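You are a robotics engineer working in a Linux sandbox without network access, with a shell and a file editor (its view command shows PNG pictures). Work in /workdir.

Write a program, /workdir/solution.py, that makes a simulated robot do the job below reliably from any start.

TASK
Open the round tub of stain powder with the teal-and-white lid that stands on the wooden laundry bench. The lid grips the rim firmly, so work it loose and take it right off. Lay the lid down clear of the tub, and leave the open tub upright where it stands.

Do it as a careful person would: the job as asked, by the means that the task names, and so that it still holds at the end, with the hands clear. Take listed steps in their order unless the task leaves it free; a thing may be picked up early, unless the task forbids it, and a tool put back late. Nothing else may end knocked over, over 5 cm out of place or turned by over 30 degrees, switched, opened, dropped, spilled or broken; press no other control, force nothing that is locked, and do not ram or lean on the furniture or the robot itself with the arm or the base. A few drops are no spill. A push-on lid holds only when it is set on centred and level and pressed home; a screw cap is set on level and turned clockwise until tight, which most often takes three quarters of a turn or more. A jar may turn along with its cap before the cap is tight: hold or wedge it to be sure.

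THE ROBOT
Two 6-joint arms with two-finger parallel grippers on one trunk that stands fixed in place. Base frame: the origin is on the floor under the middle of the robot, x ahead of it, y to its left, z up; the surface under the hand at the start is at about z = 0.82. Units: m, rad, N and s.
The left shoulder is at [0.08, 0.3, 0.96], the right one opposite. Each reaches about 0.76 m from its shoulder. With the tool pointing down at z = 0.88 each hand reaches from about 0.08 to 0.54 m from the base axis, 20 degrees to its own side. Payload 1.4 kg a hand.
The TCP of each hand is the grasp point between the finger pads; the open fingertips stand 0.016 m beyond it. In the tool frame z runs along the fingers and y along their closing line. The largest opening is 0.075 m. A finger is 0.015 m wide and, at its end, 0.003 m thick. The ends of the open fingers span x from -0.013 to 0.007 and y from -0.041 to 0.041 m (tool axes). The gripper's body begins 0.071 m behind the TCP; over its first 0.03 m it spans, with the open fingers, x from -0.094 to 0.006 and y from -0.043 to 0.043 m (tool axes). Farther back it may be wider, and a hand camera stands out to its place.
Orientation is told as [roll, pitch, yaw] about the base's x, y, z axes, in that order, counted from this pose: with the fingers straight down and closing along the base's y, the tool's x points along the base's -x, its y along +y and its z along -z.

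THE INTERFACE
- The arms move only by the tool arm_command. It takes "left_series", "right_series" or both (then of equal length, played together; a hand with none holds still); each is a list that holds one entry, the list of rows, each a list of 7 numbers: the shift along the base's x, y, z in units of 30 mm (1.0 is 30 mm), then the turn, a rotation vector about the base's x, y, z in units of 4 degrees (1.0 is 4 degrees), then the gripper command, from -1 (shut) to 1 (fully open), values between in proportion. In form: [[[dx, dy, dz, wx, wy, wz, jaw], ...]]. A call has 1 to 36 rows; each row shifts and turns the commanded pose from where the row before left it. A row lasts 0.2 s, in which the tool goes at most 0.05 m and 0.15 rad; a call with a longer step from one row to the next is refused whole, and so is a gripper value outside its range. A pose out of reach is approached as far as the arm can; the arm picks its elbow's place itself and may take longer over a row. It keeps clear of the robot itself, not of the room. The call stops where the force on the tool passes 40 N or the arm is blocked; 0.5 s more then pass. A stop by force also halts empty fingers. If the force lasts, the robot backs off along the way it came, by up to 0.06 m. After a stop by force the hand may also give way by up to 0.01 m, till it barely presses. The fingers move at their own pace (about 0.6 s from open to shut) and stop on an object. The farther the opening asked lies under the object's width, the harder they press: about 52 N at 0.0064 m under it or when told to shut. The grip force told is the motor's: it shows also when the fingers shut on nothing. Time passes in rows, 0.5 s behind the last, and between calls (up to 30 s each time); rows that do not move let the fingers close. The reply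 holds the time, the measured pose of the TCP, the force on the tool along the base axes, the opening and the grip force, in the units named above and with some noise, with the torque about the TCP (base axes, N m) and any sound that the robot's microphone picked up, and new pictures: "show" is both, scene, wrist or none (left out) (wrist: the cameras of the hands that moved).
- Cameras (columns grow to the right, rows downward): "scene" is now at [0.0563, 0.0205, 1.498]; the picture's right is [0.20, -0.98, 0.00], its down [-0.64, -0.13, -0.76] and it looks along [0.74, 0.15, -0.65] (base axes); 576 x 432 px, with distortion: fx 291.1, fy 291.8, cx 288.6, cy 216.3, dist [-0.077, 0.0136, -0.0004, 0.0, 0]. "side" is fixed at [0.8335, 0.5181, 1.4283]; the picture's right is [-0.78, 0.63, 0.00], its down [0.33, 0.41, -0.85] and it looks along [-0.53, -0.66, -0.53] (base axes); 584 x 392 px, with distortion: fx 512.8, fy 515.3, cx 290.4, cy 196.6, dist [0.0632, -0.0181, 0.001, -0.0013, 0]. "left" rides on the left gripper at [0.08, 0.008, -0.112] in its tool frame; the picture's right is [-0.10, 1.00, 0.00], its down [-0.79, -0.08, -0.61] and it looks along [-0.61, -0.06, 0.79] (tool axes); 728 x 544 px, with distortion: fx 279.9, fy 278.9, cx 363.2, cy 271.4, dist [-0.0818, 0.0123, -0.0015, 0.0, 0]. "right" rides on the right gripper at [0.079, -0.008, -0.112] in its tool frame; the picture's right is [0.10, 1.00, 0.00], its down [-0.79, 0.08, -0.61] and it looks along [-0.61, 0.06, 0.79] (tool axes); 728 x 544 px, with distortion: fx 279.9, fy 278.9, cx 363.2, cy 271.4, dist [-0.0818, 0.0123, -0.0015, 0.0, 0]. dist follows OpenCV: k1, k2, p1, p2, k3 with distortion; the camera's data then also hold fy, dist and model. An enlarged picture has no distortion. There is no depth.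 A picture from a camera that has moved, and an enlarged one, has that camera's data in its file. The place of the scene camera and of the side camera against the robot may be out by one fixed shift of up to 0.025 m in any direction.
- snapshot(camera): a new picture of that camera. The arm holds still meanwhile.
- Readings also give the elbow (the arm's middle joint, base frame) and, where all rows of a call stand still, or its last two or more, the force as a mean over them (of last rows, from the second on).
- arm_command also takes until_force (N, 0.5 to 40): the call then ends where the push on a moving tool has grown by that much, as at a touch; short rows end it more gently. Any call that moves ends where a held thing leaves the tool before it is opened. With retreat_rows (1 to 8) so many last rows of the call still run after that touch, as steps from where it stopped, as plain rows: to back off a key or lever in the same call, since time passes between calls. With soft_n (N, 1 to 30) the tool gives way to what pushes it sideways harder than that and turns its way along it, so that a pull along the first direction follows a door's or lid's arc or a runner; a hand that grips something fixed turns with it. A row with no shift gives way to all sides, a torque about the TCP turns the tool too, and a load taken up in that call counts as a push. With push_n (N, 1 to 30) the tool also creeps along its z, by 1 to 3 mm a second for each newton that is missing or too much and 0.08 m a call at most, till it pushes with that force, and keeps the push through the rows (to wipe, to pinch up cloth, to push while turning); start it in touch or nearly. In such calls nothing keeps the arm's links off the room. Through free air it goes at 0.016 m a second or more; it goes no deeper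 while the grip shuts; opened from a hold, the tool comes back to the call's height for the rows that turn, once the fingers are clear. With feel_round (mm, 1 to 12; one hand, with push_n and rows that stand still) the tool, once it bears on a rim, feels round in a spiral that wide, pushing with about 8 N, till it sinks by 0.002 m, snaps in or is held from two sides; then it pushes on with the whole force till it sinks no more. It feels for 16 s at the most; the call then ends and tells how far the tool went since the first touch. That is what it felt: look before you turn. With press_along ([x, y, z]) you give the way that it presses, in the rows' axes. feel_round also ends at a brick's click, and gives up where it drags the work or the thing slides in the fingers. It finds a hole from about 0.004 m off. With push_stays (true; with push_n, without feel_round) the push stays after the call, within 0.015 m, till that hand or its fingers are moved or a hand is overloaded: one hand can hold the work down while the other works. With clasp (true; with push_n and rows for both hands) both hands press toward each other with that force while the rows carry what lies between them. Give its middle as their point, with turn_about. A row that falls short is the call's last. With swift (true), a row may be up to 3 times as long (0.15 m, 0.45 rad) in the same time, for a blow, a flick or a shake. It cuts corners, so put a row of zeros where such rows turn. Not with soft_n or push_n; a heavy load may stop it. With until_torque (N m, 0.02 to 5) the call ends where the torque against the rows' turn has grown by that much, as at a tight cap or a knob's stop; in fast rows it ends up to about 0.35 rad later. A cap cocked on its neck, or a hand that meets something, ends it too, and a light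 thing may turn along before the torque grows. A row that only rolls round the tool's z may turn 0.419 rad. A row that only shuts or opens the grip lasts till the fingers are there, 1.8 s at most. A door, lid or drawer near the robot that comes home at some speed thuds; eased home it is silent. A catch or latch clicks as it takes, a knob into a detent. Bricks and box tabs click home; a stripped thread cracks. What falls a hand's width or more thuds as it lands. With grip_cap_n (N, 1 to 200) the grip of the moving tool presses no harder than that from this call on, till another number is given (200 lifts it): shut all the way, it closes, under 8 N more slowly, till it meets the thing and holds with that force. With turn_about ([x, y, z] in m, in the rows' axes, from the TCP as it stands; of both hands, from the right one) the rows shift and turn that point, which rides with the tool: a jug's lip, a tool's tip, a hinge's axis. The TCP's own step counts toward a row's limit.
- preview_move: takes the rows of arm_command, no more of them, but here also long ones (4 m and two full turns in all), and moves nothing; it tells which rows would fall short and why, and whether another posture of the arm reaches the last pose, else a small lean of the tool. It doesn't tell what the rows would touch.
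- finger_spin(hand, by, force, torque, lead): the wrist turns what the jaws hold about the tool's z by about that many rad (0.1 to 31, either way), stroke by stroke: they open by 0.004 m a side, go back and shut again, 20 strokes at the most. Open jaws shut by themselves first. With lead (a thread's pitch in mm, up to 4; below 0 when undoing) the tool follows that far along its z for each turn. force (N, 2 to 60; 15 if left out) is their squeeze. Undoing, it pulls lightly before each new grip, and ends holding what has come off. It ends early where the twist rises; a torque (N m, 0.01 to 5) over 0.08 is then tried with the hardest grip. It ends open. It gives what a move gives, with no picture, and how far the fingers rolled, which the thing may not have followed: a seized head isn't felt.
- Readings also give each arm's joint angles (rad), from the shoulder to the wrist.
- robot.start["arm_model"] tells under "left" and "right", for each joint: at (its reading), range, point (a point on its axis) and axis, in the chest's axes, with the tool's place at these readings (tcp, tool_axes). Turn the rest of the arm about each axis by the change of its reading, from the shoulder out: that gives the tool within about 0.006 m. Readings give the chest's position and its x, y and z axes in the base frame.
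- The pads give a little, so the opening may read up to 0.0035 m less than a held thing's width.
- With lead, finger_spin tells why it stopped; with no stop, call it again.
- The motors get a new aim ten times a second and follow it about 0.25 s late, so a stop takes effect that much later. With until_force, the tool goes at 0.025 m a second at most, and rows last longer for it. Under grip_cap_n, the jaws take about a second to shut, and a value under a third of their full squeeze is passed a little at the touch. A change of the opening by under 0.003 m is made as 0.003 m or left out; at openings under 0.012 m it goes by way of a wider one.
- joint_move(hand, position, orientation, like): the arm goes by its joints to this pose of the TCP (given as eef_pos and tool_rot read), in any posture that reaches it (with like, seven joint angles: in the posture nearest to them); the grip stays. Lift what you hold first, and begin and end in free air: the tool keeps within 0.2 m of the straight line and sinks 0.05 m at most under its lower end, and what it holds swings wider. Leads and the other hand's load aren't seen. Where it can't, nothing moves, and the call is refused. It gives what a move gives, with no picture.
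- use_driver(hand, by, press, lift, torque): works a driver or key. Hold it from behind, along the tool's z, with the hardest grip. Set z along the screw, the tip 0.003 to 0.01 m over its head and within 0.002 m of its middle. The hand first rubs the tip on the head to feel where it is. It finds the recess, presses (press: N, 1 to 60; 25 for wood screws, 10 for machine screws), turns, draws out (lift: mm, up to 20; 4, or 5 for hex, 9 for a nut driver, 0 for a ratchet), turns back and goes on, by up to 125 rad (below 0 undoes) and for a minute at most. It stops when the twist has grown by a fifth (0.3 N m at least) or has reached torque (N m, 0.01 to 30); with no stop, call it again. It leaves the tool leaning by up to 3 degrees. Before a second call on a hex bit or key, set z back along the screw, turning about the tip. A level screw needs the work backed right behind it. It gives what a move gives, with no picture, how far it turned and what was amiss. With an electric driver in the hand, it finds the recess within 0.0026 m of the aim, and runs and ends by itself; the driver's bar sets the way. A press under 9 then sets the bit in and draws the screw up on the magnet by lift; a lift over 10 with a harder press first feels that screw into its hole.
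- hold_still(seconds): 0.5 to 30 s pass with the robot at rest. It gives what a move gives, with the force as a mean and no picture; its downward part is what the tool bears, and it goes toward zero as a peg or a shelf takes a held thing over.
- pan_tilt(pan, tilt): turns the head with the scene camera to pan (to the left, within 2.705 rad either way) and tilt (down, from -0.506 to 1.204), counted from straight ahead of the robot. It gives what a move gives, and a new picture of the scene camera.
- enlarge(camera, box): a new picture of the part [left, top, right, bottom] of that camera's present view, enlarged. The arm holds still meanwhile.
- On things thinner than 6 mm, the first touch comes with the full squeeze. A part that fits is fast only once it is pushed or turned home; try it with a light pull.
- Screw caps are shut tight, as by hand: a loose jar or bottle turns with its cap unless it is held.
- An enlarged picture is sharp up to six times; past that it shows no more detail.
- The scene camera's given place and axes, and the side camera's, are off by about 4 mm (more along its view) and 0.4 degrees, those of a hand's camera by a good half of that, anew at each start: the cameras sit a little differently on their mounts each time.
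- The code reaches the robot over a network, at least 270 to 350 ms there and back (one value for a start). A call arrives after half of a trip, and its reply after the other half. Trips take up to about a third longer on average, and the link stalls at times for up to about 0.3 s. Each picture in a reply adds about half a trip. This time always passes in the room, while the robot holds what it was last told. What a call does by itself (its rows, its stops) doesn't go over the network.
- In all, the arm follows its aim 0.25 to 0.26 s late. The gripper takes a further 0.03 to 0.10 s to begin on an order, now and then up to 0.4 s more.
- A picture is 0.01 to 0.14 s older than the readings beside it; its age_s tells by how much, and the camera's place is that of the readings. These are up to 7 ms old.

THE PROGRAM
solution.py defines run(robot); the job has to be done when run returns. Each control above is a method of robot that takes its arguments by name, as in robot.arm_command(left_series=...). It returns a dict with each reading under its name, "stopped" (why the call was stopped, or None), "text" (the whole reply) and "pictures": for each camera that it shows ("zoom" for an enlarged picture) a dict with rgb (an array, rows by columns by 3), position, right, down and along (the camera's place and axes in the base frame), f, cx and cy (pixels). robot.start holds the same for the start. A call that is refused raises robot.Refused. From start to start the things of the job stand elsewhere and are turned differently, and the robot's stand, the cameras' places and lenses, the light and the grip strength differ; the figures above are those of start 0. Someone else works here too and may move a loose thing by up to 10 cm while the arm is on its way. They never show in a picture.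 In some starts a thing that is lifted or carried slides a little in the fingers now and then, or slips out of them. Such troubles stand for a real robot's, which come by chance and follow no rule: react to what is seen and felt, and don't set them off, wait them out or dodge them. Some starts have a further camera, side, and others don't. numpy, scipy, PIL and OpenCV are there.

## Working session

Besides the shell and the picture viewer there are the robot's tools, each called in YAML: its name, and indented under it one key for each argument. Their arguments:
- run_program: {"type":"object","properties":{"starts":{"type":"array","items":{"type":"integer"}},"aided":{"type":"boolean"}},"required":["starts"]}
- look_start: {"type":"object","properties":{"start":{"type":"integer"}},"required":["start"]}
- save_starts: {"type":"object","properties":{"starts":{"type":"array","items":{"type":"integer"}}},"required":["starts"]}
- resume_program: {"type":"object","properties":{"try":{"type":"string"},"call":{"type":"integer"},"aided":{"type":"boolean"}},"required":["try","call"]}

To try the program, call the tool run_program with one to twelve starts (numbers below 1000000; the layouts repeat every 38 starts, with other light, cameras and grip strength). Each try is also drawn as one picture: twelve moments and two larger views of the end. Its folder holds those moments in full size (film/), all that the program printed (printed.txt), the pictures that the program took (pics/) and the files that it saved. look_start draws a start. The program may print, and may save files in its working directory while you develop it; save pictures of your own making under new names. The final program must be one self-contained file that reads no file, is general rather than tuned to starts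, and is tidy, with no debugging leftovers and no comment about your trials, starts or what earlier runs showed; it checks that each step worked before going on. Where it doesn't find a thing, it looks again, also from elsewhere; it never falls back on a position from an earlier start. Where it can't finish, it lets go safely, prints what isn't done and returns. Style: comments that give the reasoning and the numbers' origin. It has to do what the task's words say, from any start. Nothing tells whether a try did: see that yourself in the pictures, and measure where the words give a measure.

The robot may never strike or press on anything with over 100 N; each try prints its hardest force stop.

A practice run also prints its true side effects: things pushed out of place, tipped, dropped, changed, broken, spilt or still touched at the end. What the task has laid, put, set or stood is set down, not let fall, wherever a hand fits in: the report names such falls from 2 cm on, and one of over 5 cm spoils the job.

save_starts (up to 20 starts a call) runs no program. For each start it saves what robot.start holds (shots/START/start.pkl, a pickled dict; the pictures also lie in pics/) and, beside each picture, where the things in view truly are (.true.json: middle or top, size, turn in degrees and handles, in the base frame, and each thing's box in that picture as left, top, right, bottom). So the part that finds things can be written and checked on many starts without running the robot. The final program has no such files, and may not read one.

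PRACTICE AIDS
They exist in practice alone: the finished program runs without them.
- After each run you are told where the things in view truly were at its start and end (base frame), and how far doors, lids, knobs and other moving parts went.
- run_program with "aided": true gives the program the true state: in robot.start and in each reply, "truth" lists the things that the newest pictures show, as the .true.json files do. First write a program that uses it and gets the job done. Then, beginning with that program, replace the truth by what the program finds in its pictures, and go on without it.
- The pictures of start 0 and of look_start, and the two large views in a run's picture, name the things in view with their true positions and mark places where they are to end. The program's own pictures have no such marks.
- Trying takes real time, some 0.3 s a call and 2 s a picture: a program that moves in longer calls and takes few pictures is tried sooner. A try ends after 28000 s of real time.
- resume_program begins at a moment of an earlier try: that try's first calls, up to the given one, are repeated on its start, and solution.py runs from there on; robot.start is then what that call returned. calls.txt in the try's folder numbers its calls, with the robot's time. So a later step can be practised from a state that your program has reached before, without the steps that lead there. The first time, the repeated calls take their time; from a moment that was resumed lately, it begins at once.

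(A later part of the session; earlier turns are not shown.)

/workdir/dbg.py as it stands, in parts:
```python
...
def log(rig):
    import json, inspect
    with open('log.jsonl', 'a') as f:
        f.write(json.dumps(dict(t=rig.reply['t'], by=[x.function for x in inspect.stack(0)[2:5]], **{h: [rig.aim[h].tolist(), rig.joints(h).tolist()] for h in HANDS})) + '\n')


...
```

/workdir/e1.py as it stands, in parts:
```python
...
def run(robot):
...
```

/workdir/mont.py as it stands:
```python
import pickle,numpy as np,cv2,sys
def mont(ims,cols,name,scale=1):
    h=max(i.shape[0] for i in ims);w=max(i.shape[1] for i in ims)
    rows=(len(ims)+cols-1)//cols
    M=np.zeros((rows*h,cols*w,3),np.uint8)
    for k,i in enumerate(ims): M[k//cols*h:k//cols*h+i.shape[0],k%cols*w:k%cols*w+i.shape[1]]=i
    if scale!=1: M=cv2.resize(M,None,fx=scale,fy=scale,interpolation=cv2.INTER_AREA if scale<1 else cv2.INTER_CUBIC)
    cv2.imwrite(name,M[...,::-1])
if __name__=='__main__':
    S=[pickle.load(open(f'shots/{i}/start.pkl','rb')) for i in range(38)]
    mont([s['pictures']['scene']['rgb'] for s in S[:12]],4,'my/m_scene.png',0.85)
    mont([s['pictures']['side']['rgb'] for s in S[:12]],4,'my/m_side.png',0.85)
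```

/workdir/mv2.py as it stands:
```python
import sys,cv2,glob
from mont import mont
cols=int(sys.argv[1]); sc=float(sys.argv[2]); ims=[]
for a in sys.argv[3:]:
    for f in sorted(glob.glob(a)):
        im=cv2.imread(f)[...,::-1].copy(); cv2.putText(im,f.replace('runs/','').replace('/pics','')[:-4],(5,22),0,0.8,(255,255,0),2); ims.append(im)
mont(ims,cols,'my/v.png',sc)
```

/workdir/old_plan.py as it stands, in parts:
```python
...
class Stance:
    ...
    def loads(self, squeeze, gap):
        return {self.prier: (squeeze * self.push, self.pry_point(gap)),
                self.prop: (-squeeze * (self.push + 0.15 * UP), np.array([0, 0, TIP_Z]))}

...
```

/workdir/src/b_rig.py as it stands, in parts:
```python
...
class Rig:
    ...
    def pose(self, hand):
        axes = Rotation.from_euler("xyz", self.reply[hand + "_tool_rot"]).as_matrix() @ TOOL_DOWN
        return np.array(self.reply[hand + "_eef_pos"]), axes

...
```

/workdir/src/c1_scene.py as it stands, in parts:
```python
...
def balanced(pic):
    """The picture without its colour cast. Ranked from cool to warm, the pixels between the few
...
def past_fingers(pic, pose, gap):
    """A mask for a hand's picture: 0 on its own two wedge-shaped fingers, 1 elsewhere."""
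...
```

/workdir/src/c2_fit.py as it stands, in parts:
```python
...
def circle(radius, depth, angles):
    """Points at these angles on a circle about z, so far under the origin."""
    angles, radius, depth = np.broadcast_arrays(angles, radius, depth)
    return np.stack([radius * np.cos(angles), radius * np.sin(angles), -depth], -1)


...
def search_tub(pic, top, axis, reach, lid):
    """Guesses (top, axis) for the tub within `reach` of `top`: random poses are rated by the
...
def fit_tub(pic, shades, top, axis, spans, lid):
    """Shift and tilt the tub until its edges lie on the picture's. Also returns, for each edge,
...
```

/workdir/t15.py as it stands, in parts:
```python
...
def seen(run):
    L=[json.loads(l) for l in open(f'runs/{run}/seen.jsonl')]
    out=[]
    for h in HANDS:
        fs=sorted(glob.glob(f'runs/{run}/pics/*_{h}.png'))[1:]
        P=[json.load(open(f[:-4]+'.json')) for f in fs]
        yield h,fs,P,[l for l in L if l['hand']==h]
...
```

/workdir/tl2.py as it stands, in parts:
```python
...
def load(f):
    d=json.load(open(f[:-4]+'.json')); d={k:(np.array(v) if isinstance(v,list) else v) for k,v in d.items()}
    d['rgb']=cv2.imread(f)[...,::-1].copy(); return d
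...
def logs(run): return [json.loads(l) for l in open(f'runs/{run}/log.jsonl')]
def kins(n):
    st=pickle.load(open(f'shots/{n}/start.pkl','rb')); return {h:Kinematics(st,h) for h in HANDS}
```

run_program:
  starts: [1000,1001,1002,1003,1004,1005,1006,1007,1008,1009,1010,1011]

```text
start 1000: the program ran to its end; ended at 117 s after 76 calls; force stops 0; side effects: none; picture: runs/038_start1000/film.png
truly, at the start (base frame, m): stain powder tub middle [0.432, -0.12, 0.883], turned 82.0 degrees; lid middle [0.432, -0.12, 0.944], turned 82.0 degrees; drying rack remote middle [0.688, -0.47, 0.827], turned -90.0 degrees; plastic hanger middle [0.786, 0.34, 0.823], turned -94.0 degrees; fan swing button middle [0.667, -0.545, 0.836], slid to -0.0 (shut 0.0, open 0.002); fan remote middle [0.682, -0.555, 0.827], turned -99.0 degrees; fan speed button middle [0.692, -0.549, 0.836], slid to -0.0 (shut 0.0, open 0.002); fan remote power button middle [0.716, -0.553, 0.836], slid to -0.0 (shut 0.0, open 0.002); sponge middle [0.614, -0.65, 0.836]; sock middle [0.825, -0.363, 0.825], its own corners (two of the hem, then the upper outer ends) [[0.693, -0.223, 0.829], [0.755, -0.42, 0.822], [0.999, -0.461, 0.823], [1.005, -0.38, 0.825]], the middle of its top edge [0.779, -0.338, 0.822], 100% lying open
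truly, at the end (base frame, m): stain powder tub middle [0.441, -0.12, 0.883], turned 78.0 degrees; lid middle [0.446, 0.035, 0.825], turned 128.0 degrees; drying rack remote middle [0.688, -0.47, 0.827], turned -90.0 degrees; rack stop button middle [0.697, -0.462, 0.836], slid to -0.0 (shut 0.0, open 0.002)
truly, parts that move: fan swing button slides from 0 (shut) to 2 (open) mm: -0 at the start, -0 to -0 on the way, -0 at the end; fan speed button slides from 0 (shut) to 2 (open) mm: -0 at the start, -0 to -0 on the way, -0 at the end; fan remote power button slides from 0 (shut) to 2 (open) mm: -0 at the start, -0 to -0 on the way, -0 at the end; rack stop button slides from 0 (shut) to 2 (open) mm: -0 at the start, -0 to -0 on the way, -0 at the end; rack up button slides from 0 (shut) to 2 (open) mm: -0 at the start, -0 to -0 on the way, -0 at the end
Done: the tub is open and its lid lies on the bench.

start 1001: the program ran to its end; ended at 129 s after 78 calls; force stops 0; side effects: none; picture: runs/038_start1001/film.png
truly, at the start (base frame, m): stain powder tub middle [0.617, -0.07, 0.883], turned -26.0 degrees; lid middle [0.617, -0.07, 0.944], turned -26.0 degrees; rack light button middle [0.732, -0.414, 0.836], slid to -0.0 (shut 0.0, open 0.002); plastic hanger middle [0.806, 0.396, 0.823], turned -90.0 degrees; rack down button middle [0.757, -0.412, 0.836], slid to -0.0 (shut 0.0, open 0.002); drying rack remote middle [0.774, -0.419, 0.827], turned -86.0 degrees; rack stop button middle [0.782, -0.41, 0.836], slid to -0.0 (shut 0.0, open 0.002); fan swing button middle [0.759, -0.495, 0.836], slid to -0.0 (shut 0.0, open 0.002); rack up button middle [0.807, -0.408, 0.836], slid to -0.0 (shut 0.0, open 0.002); fan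 remote middle [0.774, -0.504, 0.827], turned -95.0 degrees; fan speed button middle [0.784, -0.497, 0.836], slid to -0.0 (shut 0.0, open 0.002); sponge middle [0.715, -0.604, 0.836]
truly, at the end (base frame, m): stain powder tub middle [0.619, -0.069, 0.883], turned -26.0 degrees; lid middle [0.616, -0.239, 0.825], turned -53.0 degrees; rack light button middle [0.732, -0.414, 0.836], slid to -0.0 (shut 0.0, open 0.002); rack down button middle [0.757, -0.412, 0.836], slid to -0.0 (shut 0.0, open 0.002); drying rack remote middle [0.774, -0.419, 0.827], turned -86.0 degrees; rack stop button middle [0.782, -0.41, 0.836], slid to -0.0 (shut 0.0, open 0.002); fan swing button middle [0.759, -0.495, 0.836], slid to -0.0 (shut 0.0, open 0.002); rack up button middle [0.807, -0.408, 0.836], slid to -0.0 (shut 0.0, open 0.002); fan remote middle [0.774, -0.504, 0.827], turned -95.0 degrees; sponge middle [0.715, -0.604, 0.836]; sock middle [0.902, -0.301, 0.825], its own corners (two of the hem, then the upper outer ends) [[0.758, -0.172, 0.829], [0.837, -0.363, 0.822], [1.083, -0.384, 0.823], [1.082, -0.304, 0.825]], the middle of its top edge [0.854, -0.28, 0.822], 100% lying open; peg jaw middle [0.835, -0.611, 0.825], turned to -0.0 degrees (shut 0.0, open 16.0); hand towel middle [0.902, 0.02, 0.823], its own corners [[0.691, 0.169, 0.824], [0.7, -0.132, 0.823], [1.103, -0.124, 0.824], [1.094, 0.178, 0.824]], 100% lying open; plastic hanger middle [0.806, 0.396, 0.823], turned -90.0 degrees
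truly, parts that move: rack light button slides from 0 (shut) to 2 (open) mm: -0 at the start, -0 to -0 on the way, -0 at the end; rack down button slides from 0 (shut) to 2 (open) mm: -0 at the start, -0 to -0 on the way, -0 at the end; rack stop button slides from 0 (shut) to 2 (open) mm: -0 at the start, -0 to -0 on the way, -0 at the end; fan swing button slides from 0 (shut) to 2 (open) mm: -0 at the start, -0 to -0 on the way, -0 at the end; rack up button slides from 0 (shut) to 2 (open) mm: -0 at the start, -0 to -0 on the way, -0 at the end; fan speed button slides from 0 (shut) to 2 (open) mm: -0 at the start, -0 to -0 on the way, -0 at the end; fan remote power button slides from 0 (shut) to 2 (open) mm: -0 at the start, -0 to -0 on the way, -0 at the end; peg jaw turns from 0 (shut) to 16 (open) degrees: -0 at the start, -0 to -0 on the way, -0 at the end
Done: the tub is open and its lid lies on the bench.

start 1002: the program ran to its end; ended at 123 s after 80 calls; force stops 0; side effects: none; picture: runs/038_start1002/film.png
truly, at the start (base frame, m): stain powder tub middle [0.576, -0.065, 0.883], turned -113.0 degrees; lid middle [0.576, -0.065, 0.944], turned -113.0 degrees; rack light button middle [0.737, -0.316, 0.836], slid to -0.0 (shut 0.0, open 0.002); plastic hanger middle [0.742, 0.497, 0.823], turned -85.0 degrees; rack down button middle [0.762, -0.312, 0.836], slid to -0.0 (shut 0.0, open 0.002); drying rack remote middle [0.779, -0.318, 0.827], turned -81.0 degrees; fan swing button middle [0.771, -0.394, 0.836], slid to -0.0 (shut 0.0, open 0.002); rack stop button middle [0.787, -0.308, 0.836], slid to -0.0 (shut 0.0, open 0.002); sponge middle [0.736, -0.507, 0.836]; fan remote middle [0.787, -0.402, 0.827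], turned -90.0 degrees; fan speed button middle [0.796, -0.394, 0.836], slid to -0.0 (shut 0.0, open 0.002); rack up button middle [0.811, -0.304, 0.836], slid to -0.0 (shut 0.0, open 0.002); fan remote power button middle [0.821, -0.394, 0.836], slid to -0.0 (shut 0.0, open 0.002)
truly, at the end (base frame, m): stain powder tub middle [0.575, -0.07, 0.883], turned -115.0 degrees; lid middle [0.568, 0.097, 0.825], turned -78.0 degrees; rack light button middle [0.737, -0.316, 0.836], slid to -0.0 (shut 0.0, open 0.002); rack down button middle [0.762, -0.312, 0.836], slid to -0.0 (shut 0.0, open 0.002); drying rack remote middle [0.779, -0.318, 0.827], turned -81.0 degrees; rack stop button middle [0.787, -0.308, 0.836], slid to -0.0 (shut 0.0, open 0.002); plastic hanger middle [0.742, 0.497, 0.823], turned -85.0 degrees; fan swing button middle [0.771, -0.394, 0.836], slid to -0.0 (shut 0.0, open 0.002); rack up button middle [0.811, -0.304, 0.836], slid to -0.0 (shut 0.0, open 0.002); fan remote middle [0.787, -0.402, 0.827], turned -90.0 degrees; fan speed button middle [0.796, -0.394, 0.836], slid to -0.0 (shut 0.0, open 0.002); hand towel middle [0.869, 0.13, 0.823], its own corners [[0.646, 0.262, 0.824], [0.682, -0.038, 0.823], [1.082, 0.005, 0.824], [1.047, 0.304, 0.824]], 100% lying open; fan remote power button middle [0.821, -0.394, 0.836], slid to -0.0 (shut 0.0, open 0.002); sponge middle [0.736, -0.507, 0.836]
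truly, parts that move: rack light button slides from 0 (shut) to 2 (open) mm: -0 at the start, -0 to -0 on the way, -0 at the end; rack down button slides from 0 (shut) to 2 (open) mm: -0 at the start, -0 to -0 on the way, -0 at the end; fan swing button slides from 0 (shut) to 2 (open) mm: -0 at the start, -0 to -0 on the way, -0 at the end; rack stop button slides from 0 (shut) to 2 (open) mm: -0 at the start, -0 to -0 on the way, -0 at the end; fan speed button slides from 0 (shut) to 2 (open) mm: -0 at the start, -0 to -0 on the way, -0 at the end; rack up button slides from 0 (shut) to 2 (open) mm: -0 at the start, -0 to -0 on the way, -0 at the end; fan remote power button slides from 0 (shut) to 2 (open) mm: -0 at the start, -0 to -0 on the way, -0 at the end
Done: the tub is open and its lid lies on the bench.

start 1003: the program ran to its end; ended at 118 s after 78 calls; force stops 0; side effects: none; picture: runs/038_start1003/film.png
truly, at the start (base frame, m): stain powder tub middle [0.533, 0.05, 0.883], turned -24.0 degrees; lid middle [0.533, 0.05, 0.944], turned -24.0 degrees; drying rack remote middle [0.724, -0.391, 0.827], turned -87.0 degrees; rack stop button middle [0.733, -0.383, 0.836], slid to -0.0 (shut 0.0, open 0.002); plastic hanger middle [0.769, 0.423, 0.823], turned -91.0 degrees; fan remote middle [0.723, -0.476, 0.827], turned -96.0 degrees; sponge middle [0.663, -0.576, 0.836]
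truly, at the end (base frame, m): stain powder tub middle [0.534, 0.049, 0.883], turned -23.0 degrees; lid middle [0.535, -0.121, 0.825], turned -70.0 degrees; drying rack remote middle [0.724, -0.391, 0.827], turned -87.0 degrees; fan remote middle [0.723, -0.476, 0.827], turned -96.0 degrees; plastic hanger middle [0.769, 0.423, 0.823], turned -91.0 degrees; sponge middle [0.663, -0.576, 0.836]
truly, parts that move: rack stop button slides from 0 (shut) to 2 (open) mm: -0 at the start, -0 to -0 on the way, -0 at the end; rack down button slides from 0 (shut) to 2 (open) mm: -0 at the start, -0 to -0 on the way, -0 at the end; rack up button slides from 0 (shut) to 2 (open) mm: -0 at the start, -0 to -0 on the way, -0 at the end
Done: the tub is open and its lid lies on the bench.

start 1004: the program ran to its end; ended at 128 s after 80 calls; force stops 0; side effects: none; picture: runs/038_start1004/film.png
truly, at the start (base frame, m): stain powder tub middle [0.455, -0.018, 0.883], turned -140.0 degrees; lid middle [0.455, -0.018, 0.944], turned -140.0 degrees; drying rack remote middle [0.673, -0.41, 0.827], turned -91.0 degrees; fan remote middle [0.666, -0.495, 0.827], turned -100.0 degrees; plastic hanger middle [0.778, 0.399, 0.823], turned -95.0 degrees; sponge middle [0.598, -0.59, 0.836]; sock middle [0.812, -0.304, 0.825], its own corners (two of the hem, then the upper outer ends) [[0.68, -0.163, 0.829], [0.741, -0.36, 0.822], [0.985, -0.404, 0.823], [0.991, -0.323, 0.825]], the middle of its top edge [0.766, -0.279, 0.822], 100% lying open; peg jaw middle [0.718, -0.607, 0.825], turned to -0.0 degrees (shut 0.0, open 16.0)
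truly, at the end (base frame, m): stain powder tub middle [0.458, -0.017, 0.883], turned -141.0 degrees; lid middle [0.465, 0.153, 0.825], turned -101.0 degrees; drying rack remote middle [0.673, -0.41, 0.827], turned -91.0 degrees; plastic hanger middle [0.778, 0.399, 0.823], turned -95.0 degrees
truly, parts that move: peg jaw turns from 0 (shut) to 16 (open) degrees: -0 at the start, -0 to -0 on the way, -0 at the end
Done: the tub is open and its lid lies on the bench.

start 1005: the program ran to its end; ended at 123 s after 82 calls; force stops 0; side effects: none; picture: runs/038_start1005/film.png
truly, at the start (base frame, m): stain powder tub middle [0.499, -0.03, 0.883], turned -159.0 degrees; lid middle [0.499, -0.03, 0.944], turned -159.0 degrees; rack light button middle [0.722, -0.385, 0.836], slid to -0.0 (shut 0.0, open 0.002); plastic hanger middle [0.769, 0.427, 0.823], turned -88.0 degrees; rack down button middle [0.747, -0.382, 0.836], slid to -0.0 (shut 0.0, open 0.002); drying rack remote middle [0.764, -0.388, 0.827], turned -84.0 degrees; rack stop button middle [0.772, -0.379, 0.836], slid to -0.0 (shut 0.0, open 0.002); fan swing button middle [0.751, -0.465, 0.836], slid to -0.0 (shut 0.0, open 0.002); rack up button middle [0.797, -0.377, 0.836], slid to -0.0 (shut 0.0, open 0.002); fan remote middle [0.767, -0.473, 0.827], turned -93.0 degrees; fan speed button middle [0.776, -0.466, 0.836], slid to -0.0 (shut 0.0, open 0.002); sponge middle [0.711, -0.576, 0.836]; fan remote power button middle [0.801, -0.467, 0.836], slid to -0.0 (shut 0.0, open 0.002)
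truly, at the end (base frame, m): stain powder tub middle [0.505, -0.031, 0.883], turned -165.0 degrees; lid middle [0.505, 0.138, 0.825], turned -124.0 degrees; plastic hanger middle [0.769, 0.427, 0.823], turned -88.0 degrees; rack light button middle [0.722, -0.385, 0.836], slid to -0.0 (shut 0.0, open 0.002); rack down button middle [0.747, -0.382, 0.836], slid to -0.0 (shut 0.0, open 0.002); rack stop button middle [0.772, -0.379, 0.836], slid to -0.0 (shut 0.0, open 0.002); drying rack remote middle [0.764, -0.388, 0.827], turned -84.0 degrees
truly, parts that move: rack light button slides from 0 (shut) to 2 (open) mm: -0 at the start, -0 to -0 on the way, -0 at the end; rack down button slides from 0 (shut) to 2 (open) mm: -0 at the start, -0 to -0 on the way, -0 at the end; rack stop button slides from 0 (shut) to 2 (open) mm: -0 at the start, -0 to -0 on the way, -0 at the end; fan swing button slides from 0 (shut) to 2 (open) mm: -0 at the start, -0 to -0 on the way, -0 at the end; rack up button slides from 0 (shut) to 2 (open) mm: -0 at the start, -0 to -0 on the way, -0 at the end; fan speed button slides from 0 (shut) to 2 (open) mm: -0 at the start, -0 to -0 on the way, -0 at the end; fan remote power button slides from 0 (shut) to 2 (open) mm: -0 at the start, -0 to -0 on the way, -0 at the end
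Done: the tub is open and its lid lies on the bench.

start 1006: the program ran to its end; ended at 116 s after 77 calls; force stops 0; side effects: none; picture: runs/038_start1006/film.png
truly, at the start (base frame, m): stain powder tub middle [0.451, 0.164, 0.883], turned -1.0 degrees; lid middle [0.451, 0.164, 0.944], turned -1.0 degrees; rack light button middle [0.692, -0.328, 0.836], slid to -0.0 (shut 0.0, open 0.002); rack down button middle [0.717, -0.325, 0.836], slid to -0.0 (shut 0.0, open 0.002); plastic hanger middle [0.71, 0.485, 0.823], turned -86.0 degrees; drying rack remote middle [0.734, -0.33, 0.827], turned -82.0 degrees; fan swing button middle [0.724, -0.407, 0.836], slid to -0.0 (shut 0.0, open 0.002); rack stop button middle [0.741, -0.321, 0.836], slid to -0.0 (shut 0.0, open 0.002); fan remote middle [0.74, -0.415, 0.827], turned -91.0 degrees; sponge middle [0.688, -0.519, 0.836]; fan speed button middle [0.749, -0.407, 0.836], slid to -0.0 (shut 0.0, open 0.002); rack up button middle [0.766, -0.318, 0.836], slid to -0.0 (shut 0.0, open 0.002); fan remote power button middle [0.774, -0.408, 0.836], slid to -0.0 (shut 0.0, open 0.002)
truly, at the end (base frame, m): stain powder tub middle [0.453, 0.163, 0.883], turned 0.0 degrees; lid middle [0.447, -0.003, 0.825], turned -42.0 degrees; rack light button middle [0.692, -0.328, 0.836], slid to -0.0 (shut 0.0, open 0.002); plastic hanger middle [0.71, 0.485, 0.823], turned -86.0 degrees; rack down button middle [0.717, -0.325, 0.836], slid to -0.0 (shut 0.0, open 0.002)
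truly, parts that move: rack light button slides from 0 (shut) to 2 (open) mm: -0 at the start, -0 to -0 on the way, -0 at the end; rack down button slides from 0 (shut) to 2 (open) mm: -0 at the start, -0 to -0 on the way, -0 at the end; fan swing button slides from 0 (shut) to 2 (open) mm: -0 at the start, -0 to -0 on the way, -0 at the end; rack stop button slides from 0 (shut) to 2 (open) mm: -0 at the start, -0 to -0 on the way, -0 at the end; fan speed button slides from 0 (shut) to 2 (open) mm: -0 at the start, -0 to -0 on the way, -0 at the end; rack up button slides from 0 (shut) to 2 (open) mm: -0 at the start, -0 to -0 on the way, -0 at the end; fan remote power button slides from 0 (shut) to 2 (open) mm: -0 at the start, -0 to -0 on the way, -0 at the end
Done: the tub is open and its lid lies on the bench.

start 1007: the program ran to its end; ended at 122 s after 78 calls; force stops 0; side effects: none; picture: runs/038_start1007/film.png
truly, at the start (base frame, m): stain powder tub middle [0.531, -0.145, 0.883], turned -98.0 degrees; lid middle [0.531, -0.145, 0.944], turned -98.0 degrees; rack light button middle [0.695, -0.506, 0.836], slid to -0.0 (shut 0.0, open 0.002); rack down button middle [0.72, -0.507, 0.836], slid to -0.0 (shut 0.0, open 0.002); drying rack remote middle [0.736, -0.516, 0.827], turned -91.0 degrees; plastic hanger middle [0.851, 0.292, 0.823], turned -95.0 degrees; rack stop button middle [0.745, -0.508, 0.836], slid to -0.0 (shut 0.0, open 0.002); rack up button middle [0.77, -0.508, 0.836], slid to -0.0 (shut 0.0, open 0.002); fan swing button middle [0.714, -0.589, 0.836], slid to -0.0 (shut 0.0, open 0.002)
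truly, at the end (base frame, m): stain powder tub middle [0.533, -0.147, 0.883], turned -102.0 degrees; lid middle [0.53, 0.017, 0.825], turned -59.0 degrees; plastic hanger middle [0.851, 0.292, 0.823], turned -95.0 degrees; drying rack remote middle [0.736, -0.516, 0.827], turned -91.0 degrees
truly, parts that move: rack light button slides from 0 (shut) to 2 (open) mm: -0 at the start, -0 to -0 on the way, -0 at the end; rack down button slides from 0 (shut) to 2 (open) mm: -0 at the start, -0 to -0 on the way, -0 at the end; rack stop button slides from 0 (shut) to 2 (open) mm: -0 at the start, -0 to -0 on the way, -0 at the end; rack up button slides from 0 (shut) to 2 (open) mm: -0 at the start, -0 to -0 on the way, -0 at the end; fan swing button slides from 0 (shut) to 2 (open) mm: -0 at the start, -0 to -0 on the way, -0 at the end
Done: the tub is open and its lid lies on the bench.

start 1008: the program ran to its end; ended at 118 s after 77 calls; force stops 0; side effects: none; picture: runs/038_start1008/film.png
truly, at the start (base frame, m): stain powder tub middle [0.58, -0.054, 0.883], turned -76.0 degrees; lid middle [0.58, -0.054, 0.944], turned -76.0 degrees; rack light button middle [0.697, -0.416, 0.836], slid to -0.0 (shut 0.0, open 0.002); rack down button middle [0.722, -0.416, 0.836], slid to -0.0 (shut 0.0, open 0.002); drying rack remote middle [0.738, -0.425, 0.827], turned -91.0 degrees; fan remote middle [0.73, -0.509, 0.827], turned -100.0 degrees; sponge middle [0.662, -0.604, 0.836]; plastic hanger middle [0.845, 0.384, 0.823], turned -95.0 degrees; fan remote power button middle [0.765, -0.507, 0.836], slid to -0.0 (shut 0.0, open 0.002)
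truly, at the end (base frame, m): stain powder tub middle [0.581, -0.054, 0.883], turned -77.0 degrees; lid middle [0.576, 0.111, 0.825], turned -42.0 degrees; plastic hanger middle [0.845, 0.384, 0.823], turned -95.0 degrees; drying rack remote middle [0.738, -0.425, 0.827], turned -91.0 degrees; fan remote middle [0.73, -0.509, 0.827], turned -100.0 degrees
truly, parts that move: rack light button slides from 0 (shut) to 2 (open) mm: -0 at the start, -0 to -0 on the way, -0 at the end; rack down button slides from 0 (shut) to 2 (open) mm: -0 at the start, -0 to -0 on the way, -0 at the end; fan remote power button slides from 0 (shut) to 2 (open) mm: -0 at the start, -0 to -0 on the way, -0 at the end
Done: the tub is open and its lid lies on the bench.

start 1009: the program ran to its end; ended at 165 s after 93 calls; force stops 0; side effects: none; picture: runs/038_start1009/film.png
truly, at the start (base frame, m): stain powder tub middle [0.56, -0.146, 0.883], turned -95.0 degrees; lid middle [0.56, -0.146, 0.944], turned -95.0 degrees; plastic hanger middle [0.752, 0.4, 0.823], turned -88.0 degrees; drying rack remote middle [0.737, -0.415, 0.827], turned -84.0 degrees; fan remote middle [0.739, -0.5, 0.827], turned -93.0 degrees; sponge middle [0.682, -0.602, 0.836]
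truly, at the end (base frame, m): stain powder tub middle [0.56, -0.146, 0.883], turned -95.0 degrees; lid middle [0.56, -0.146, 0.944], turned -95.0 degrees; rack light button middle [0.695, -0.411, 0.836], slid to -0.0 (shut 0.0, open 0.002); rack down button middle [0.72, -0.409, 0.836], slid to -0.0 (shut 0.0, open 0.002); rack stop button middle [0.745, -0.406, 0.836], slid to -0.0 (shut 0.0, open 0.002); drying rack remote middle [0.737, -0.415, 0.827], turned -84.0 degrees; rack up button middle [0.77, -0.404, 0.836], slid to -0.0 (shut 0.0, open 0.002); hand towel middle [0.856, 0.026, 0.823], its own corners [[0.642, 0.171, 0.824], [0.658, -0.13, 0.823], [1.06, -0.113, 0.824], [1.045, 0.188, 0.824]], 100% lying open; fan remote middle [0.739, -0.5, 0.827], turned -93.0 degrees; sponge middle [0.682, -0.602, 0.836]; sock middle [0.863, -0.294, 0.825], its own corners (two of the hem, then the upper outer ends) [[0.717, -0.169, 0.829], [0.799, -0.358, 0.822], [1.046, -0.374, 0.823], [1.043, -0.294, 0.825]], the middle of its top edge [0.815, -0.275, 0.822], 100% lying open
truly, parts that move: rack light button slides from 0 (shut) to 2 (open) mm: -0 at the start, -0 to -0 on the way, -0 at the end; rack down button slides from 0 (shut) to 2 (open) mm: -0 at the start, -0 to -0 on the way, -0 at the end; rack stop button slides from 0 (shut) to 2 (open) mm: -0 at the start, -0 to -0 on the way, -0 at the end; rack up button slides from 0 (shut) to 2 (open) mm: -0 at the start, -0 to -0 on the way, -0 at the end
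A step did not work: the left camera does not see the tub standing where it was.
A step did not work: the left camera does not see the tub standing where it was.
A step did not work: the left camera does not see the tub standing where it was.
A step did not work: the left camera does not see the tub standing where it was.
A step did not work: the left camera does not see the tub standing where it was.
A step did not work: the left camera does not see the tub standing where it was.
A step did not work: the left camera does not see the tub standing where it was.
Not done: the lid has not been laid down clear of the open, upright tub.

start 1010: the program ran to its end; ended at 126 s after 79 calls; force stops 0; side effects: none; picture: runs/038_start1010/film.png
truly, at the start (base frame, m): stain powder tub middle [0.618, 0.001, 0.883], turned -15.0 degrees; drying rack remote middle [0.717, -0.438, 0.827], turned -92.0 degrees; lid middle [0.618, 0.001, 0.944], turned -15.0 degrees; sponge middle [0.639, -0.616, 0.836]; plastic hanger middle [0.837, 0.369, 0.823], turned -96.0 degrees
truly, at the end (base frame, m): stain powder tub middle [0.617, 0.002, 0.883], turned -17.0 degrees; lid middle [0.602, -0.194, 0.825], turned -56.0 degrees; drying rack remote middle [0.717, -0.438, 0.827], turned -92.0 degrees; fan remote middle [0.709, -0.522, 0.827], turned -101.0 degrees; sponge middle [0.639, -0.616, 0.836]; sock middle [0.857, -0.334, 0.825], its own corners (two of the hem, then the upper outer ends) [[0.728, -0.19, 0.829], [0.786, -0.389, 0.822], [1.029, -0.436, 0.823], [1.037, -0.356, 0.825]], the middle of its top edge [0.812, -0.308, 0.822], 100% lying open; plastic hanger middle [0.837, 0.369, 0.823], turned -96.0 degrees
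truly, parts that move: rack light button slides from 0 (shut) to 2 (open) mm: -0 at the start, -0 to -0 on the way, -0 at the end; rack down button slides from 0 (shut) to 2 (open) mm: -0 at the start, -0 to -0 on the way, -0 at the end; rack stop button slides from 0 (shut) to 2 (open) mm: -0 at the start, -0 to -0 on the way, -0 at the end; rack up button slides from 0 (shut) to 2 (open) mm: -0 at the start, -0 to -0 on the way, -0 at the end; fan swing button slides from 0 (shut) to 2 (open) mm: -0 at the start, -0 to -0 on the way, -0 at the end; fan speed button slides from 0 (shut) to 2 (open) mm: -0 at the start, -0 to -0 on the way, -0 at the end; peg jaw turns from 0 (shut) to 16 (open) degrees: -0 at the start, -0 to -0 on the way, -0 at the end
Done: the tub is open and its lid lies on the bench.

start 1011: the program ran to its end; ended at 128 s after 79 calls; force stops 0; side effects: none; picture: runs/038_start1011/film.png
truly, at the start (base frame, m): stain powder tub middle [0.554, 0.086, 0.883], turned 168.0 degrees; lid middle [0.554, 0.086, 0.944], turned 168.0 degrees; rack light button middle [0.721, -0.384, 0.836], slid to -0.0 (shut 0.0, open 0.002); rack down button middle [0.745, -0.382, 0.836], slid to -0.0 (shut 0.0, open 0.002); plastic hanger middle [0.786, 0.427, 0.823], turned -89.0 degrees; drying rack remote middle [0.762, -0.389, 0.827], turned -85.0 degrees; rack stop button middle [0.77, -0.38, 0.836], slid to -0.0 (shut 0.0, open 0.002); fan swing button middle [0.748, -0.465, 0.836], slid to -0.0 (shut 0.0, open 0.002); rack up button middle [0.795, -0.378, 0.836], slid to -0.0 (shut 0.0, open 0.002); fan remote middle [0.764, -0.474, 0.827], turned -94.0 degrees; fan speed button middle [0.773, -0.466, 0.836], slid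 to -0.0 (shut 0.0, open 0.002); sponge middle [0.705, -0.575, 0.836]; fan remote power button middle [0.798, -0.468, 0.836], slid to -0.0 (shut 0.0, open 0.002)
truly, at the end (base frame, m): stain powder tub middle [0.553, 0.089, 0.883], turned 164.0 degrees; lid middle [0.553, -0.085, 0.825], turned 132.0 degrees; rack down button middle [0.745, -0.382, 0.836], slid to -0.0 (shut 0.0, open 0.002); rack stop button middle [0.77, -0.38, 0.836], slid to -0.0 (shut 0.0, open 0.002); drying rack remote middle [0.762, -0.389, 0.827], turned -85.0 degrees; rack up button middle [0.795, -0.378, 0.836], slid to -0.0 (shut 0.0, open 0.002); plastic hanger middle [0.786, 0.427, 0.823], turned -89.0 degrees; fan remote middle [0.764, -0.474, 0.827], turned -94.0 degrees
truly, parts that move: rack light button slides from 0 (shut) to 2 (open) mm: -0 at the start, -0 to -0 on the way, -0 at the end; rack down button slides from 0 (shut) to 2 (open) mm: -0 at the start, -0 to -0 on the way, -0 at the end; rack stop button slides from 0 (shut) to 2 (open) mm: -0 at the start, -0 to -0 on the way, -0 at the end; fan swing button slides from 0 (shut) to 2 (open) mm: -0 at the start, -0 to -0 on the way, -0 at the end; rack up button slides from 0 (shut) to 2 (open) mm: -0 at the start, -0 to -0 on the way, -0 at the end; fan speed button slides from 0 (shut) to 2 (open) mm: -0 at the start, -0 to -0 on the way, -0 at the end; fan remote power button slides from 0 (shut) to 2 (open) mm: -0 at the start, -0 to -0 on the way, -0 at the end
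Done: the tub is open and its lid lies on the bench.
```

```bash
cd /workdir && head -20 runs/038_start1009/dbg.txt; grep -c 'no fit' runs/038*/dbg.txt; ls runs/038_start1009/pics | grep png | head -16 | tr '\n' ' '; cat t15.py; python3 mv2.py 3 0.8 runs/038_start1009/pics/005_scene.png runs/038_start1009/pics/007_left.png runs/038_start1009/pics/000_right.png
```

```text
start t0  
high t8  
standoff t10  
[ 0.568 -0.14   0.949] right push 65 dip -4 skew 24
   no fit left 0
   no fit left 0.01
   no fit left 0.02
HITCH the left camera does not see the tub standing where it was t18  
high t31  
standoff t34  
[ 0.566 -0.14   0.949] right push 65 dip -4 skew 24
   no fit left 0
   no fit left 0.01
   no fit left 0.02
HITCH the left camera does not see the tub standing where it was t41  
high t54  
standoff t57  
[ 0.568 -0.14   0.949] right push 65 dip -4 skew 24
   no fit left 0
   no fit left 0.01
runs/038_start1000/dbg.txt:0
runs/038_start1001/dbg.txt:0
runs/038_start1002/dbg.txt:0
runs/038_start1003/dbg.txt:0
runs/038_start1004/dbg.txt:0
runs/038_start1005/dbg.txt:0
runs/038_start1006/dbg.txt:0
runs/038_start1007/dbg.txt:0
runs/038_start1008/dbg.txt:0
runs/038_start1009/dbg.txt:21
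runs/038_start1010/dbg.txt:0
runs/038_start1011/dbg.txt:0
000_left.png 000_right.png 000_scene.png 000_side.png 001_scene.png 003_scene.png 005_scene.png 007_left.png 008_right.png 011_left.png 012_left.png 013_left.png 018_scene.png 020_scene.png 022_left.png 023_right.png # overlay logged fits: t15.py RUN hand t0 t1
from tl2 import *
def seen(run):
    L=[json.loads(l) for l in open(f'runs/{run}/seen.jsonl')]
    out=[]
    for h in HANDS:
        fs=sorted(glob.glob(f'runs/{run}/pics/*_{h}.png'))[1:]
        P=[json.load(open(f[:-4]+'.json')) for f in fs]
        yield h,fs,P,[l for l in L if l['hand']==h]
def overlay(pic,top,axis,sc=2):
    shades = cv2.GaussianBlur(np.log(pic["rgb"].astype(np.float32) + 15), (0, 0), 0.8)
    axes,camera=around(pic,top,axis)
    E=tub_edges(camera); kind=np.repeat(range(len(E)),[len(e[0]) for e in E])
    arms,tan,li=(np.concatenate(p)@axes.T for p in zip(*E))
    px,n,off,found=find_edges(pic,shades,top+arms,tan,li,3)
    im=cv2.resize(pic['rgb'],None,fx=sc,fy=sc,interpolation=cv2.INTER_CUBIC)
    ok=found&(np.abs(off)<np.array([1.2,1.2,2.2,3.0])[kind])
    for p,o in zip(px,ok): cv2.circle(im,(int((p[0]+.5)*sc),int((p[1]+.5)*sc)),2,(0,255,0) if o else (255,0,0),-1)
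    lo=np.maximum(px.min(0)*sc-50,0).astype(int); hi=(px.max(0)*sc+50).astype(int)
    return im[lo[1]:hi[1],lo[0]:hi[0]],[ok[kind==i].mean().round(2) for i in range(len(E))]
def pairs(run):
    """(file, log entry) matched by the camera's distance to the tcp"""
    for h,fs,P,L in seen(run):
        if not L: continue
        V=np.array([[np.array([p['right'],p['down'],p['along']])@(np.array(l['tcp'])-p['position']) for p in P] for l in L])
        ref=min(V.reshape(-1,3),key=lambda r:np.linalg.norm(V-r,axis=-1).min(1).sum())
        for l,v in zip(L,V):
            d=np.linalg.norm(v-ref,axis=-1)
            if 'cam' in l: d=np.linalg.norm(np.array([p['position'] for p in P])-l['cam'],axis=-1)
            yield fs[d.argmin()],l
if __name__=='__main__':
    ims=[]
    for a in sys.argv[1:]:
        run,h,t0,t1=a.split(',')
        for f,l in pairs(run):
            if l['hand']==h and float(t0)<=l['t']<=float(t1):
                im,sh=overlay(load(f),np.array(l['top']),np.array(l['axis'])); im=cv2.resize(im,(520,460))
                cv2.putText(im,f[5:-4].replace('/pics',''),(5,16),0,0.55,(255,255,0),1); ims.append(im)
                tr=np.array(l['true'][0])+[0,0,0.066] if l['true'] else 0
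                print(f,round(l['t']),((l['top']-tr)*1e3).round(),np.degrees(l['axis'][:2]).round(1),*sh)
    mont(ims,3,'my/v.png',1)
```

View /workdir/my/v.png

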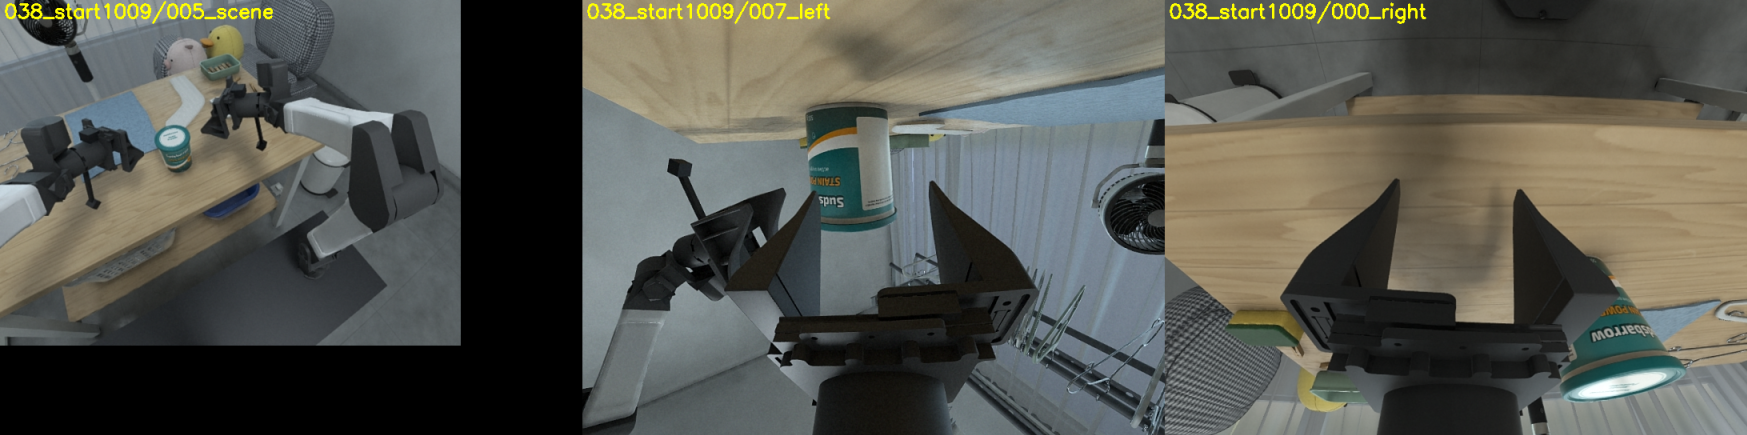

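```bash
cd /workdir && cat > t20.py <<'E'
# t20.py RUN PICFILE t gap lid : candidate fits for one picture, guess = last sighting before t
from t15 import *
def one(run,name,t,gap,lid,reach=0.025):
    n=int(run.split('start')[1]); K=kins(n%38); L=logs(run); h=name.split('_')[1]
    S=[json.loads(l) for l in open(f'runs/{run}/seen.jsonl')]
    g=[l for l in S if l['hand']==h and l['t']<t][-1]; g=np.array(g['top']),np.array(g['axis'])
    e=[x for x in L if x['t']<=t][-1]; pose=K[h].pose(np.array(e[h][1]))
    pic=balanced(load(f'runs/{run}/pics/{name}.png')); pic['clear']=past_fingers(pic,pose,gap)
    shades = cv2.GaussianBlur(np.log(pic["rgb"] + 15), (0, 0), 0.8)
    fits=[]
    for guess in search_tub(pic,*g,reach,lid):
        for spans in ((8,6,4,3),(4,3,3)):
            f=fit_tub(pic,shades,*guess,spans,lid); fits.append((f,fit_tub.last))
    fits.sort(key=lambda f:-f[0][2].sum()); ims=[]
    for f,(px,ok,found) in fits[:12:4]:
        print(((f[0]-g[0])*1e3).round(),np.degrees(f[1][:2]).round(1),f[2].round(2))
        im=cv2.resize(np.clip(pic['rgb']+(1-pic['clear'])[...,None]*[40,0,40],0,255).astype(np.uint8),None,fx=3,fy=3,interpolation=cv2.INTER_CUBIC)
        for p,o in zip(px,ok): cv2.circle(im,(int(p[0]*3+1.5),int(p[1]*3+1.5)),2,(0,255,0) if o else (255,0,0),-1)
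        lo=np.maximum(px.min(0)*3-70,0).astype(int); hi=(px.max(0)*3+70).astype(int); ims.append(cv2.resize(im[lo[1]:hi[1],lo[0]:hi[0]],(600,600)))
    return ims
if __name__=='__main__':
    a=sys.argv; mont(one(a[1],a[2],float(a[3]),float(a[4]),float(a[5]))[:2],2,'my/v.png',1)
E
python3 t20.py 038_start1009 011_left 16.5 0.075 1
```

```text
[  9.   4. -13.] [-6.5  3.4] [1.   0.6  0.94 1.   1.  ]
[  9.   4. -13.] [-6.5  3.2] [1.   0.56 0.97 1.   1.  ]
[  9.   4. -13.] [-6.5  3.2] [1.   0.56 0.97 1.   1.  ]
```

View /workdir/my/v.png

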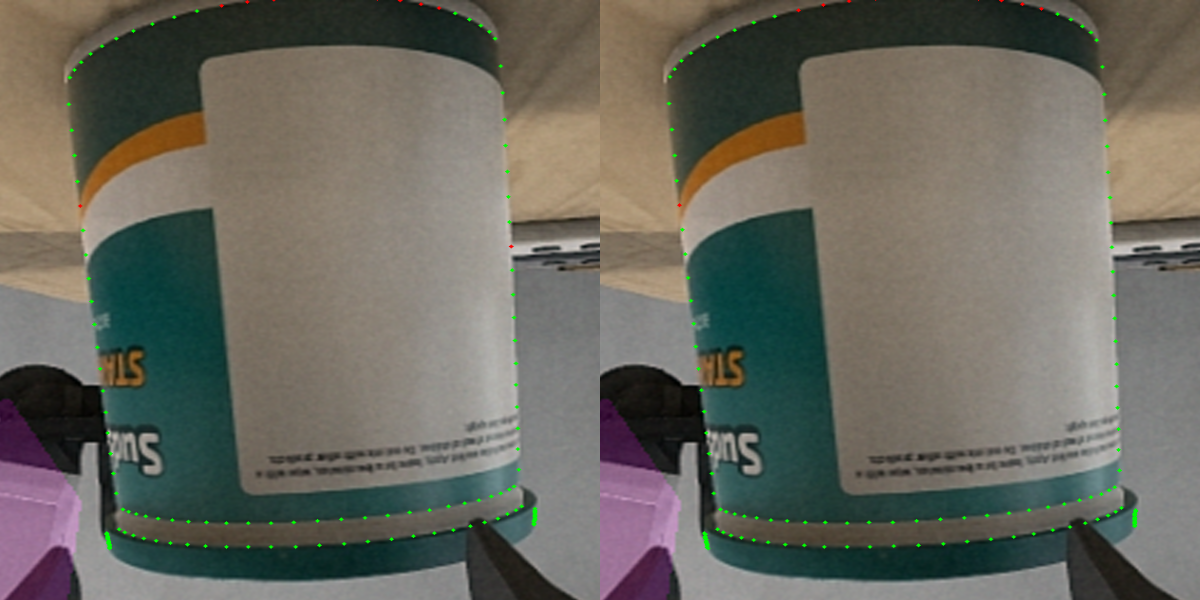

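```bash
cd /workdir && python3 - <<'E'
import json
L=[json.loads(l) for l in open('runs/038_start1009/log.jsonl')]
print([(round(l['t'],1),l['by'][0]) for l in L[:6]])
import glob
for s in range(1000,1012):
    j=json.load(open(f'runs/038_start{s}/pics/000_left.json')); print(s,{k:(round(v) if isinstance(v,float) else v) for k,v in j.items() if k in('f','cx','cy','size','width','height')})
E
python3 mv2.py 3 0.8 runs/038_start1009/pics/011_left.png runs/038_start1008/pics/012_right.png runs/038_start1001/pics/011_left.png
```

```text
[(2.8, 'shift'), (7.6, 'go'), (10.4, 'go'), (17.9, 'go'), (22.2, 'relax'), (24.3, 'shift')]
1000 {'f': 280, 'cx': 363, 'cy': 271}
1001 {'f': 280, 'cx': 363, 'cy': 271}
1002 {'f': 280, 'cx': 363, 'cy': 271}
1003 {'f': 280, 'cx': 363, 'cy': 271}
1004 {'f': 280, 'cx': 363, 'cy': 271}
1005 {'f': 280, 'cx': 363, 'cy': 271}
1006 {'f': 280, 'cx': 363, 'cy': 271}
1007 {'f': 280, 'cx': 363, 'cy': 271}
1008 {'f': 280, 'cx': 363, 'cy': 271}
1009 {'f': 280, 'cx': 363, 'cy': 271}
1010 {'f': 280, 'cx': 363, 'cy': 271}
1011 {'f': 280, 'cx': 363, 'cy': 271}
```

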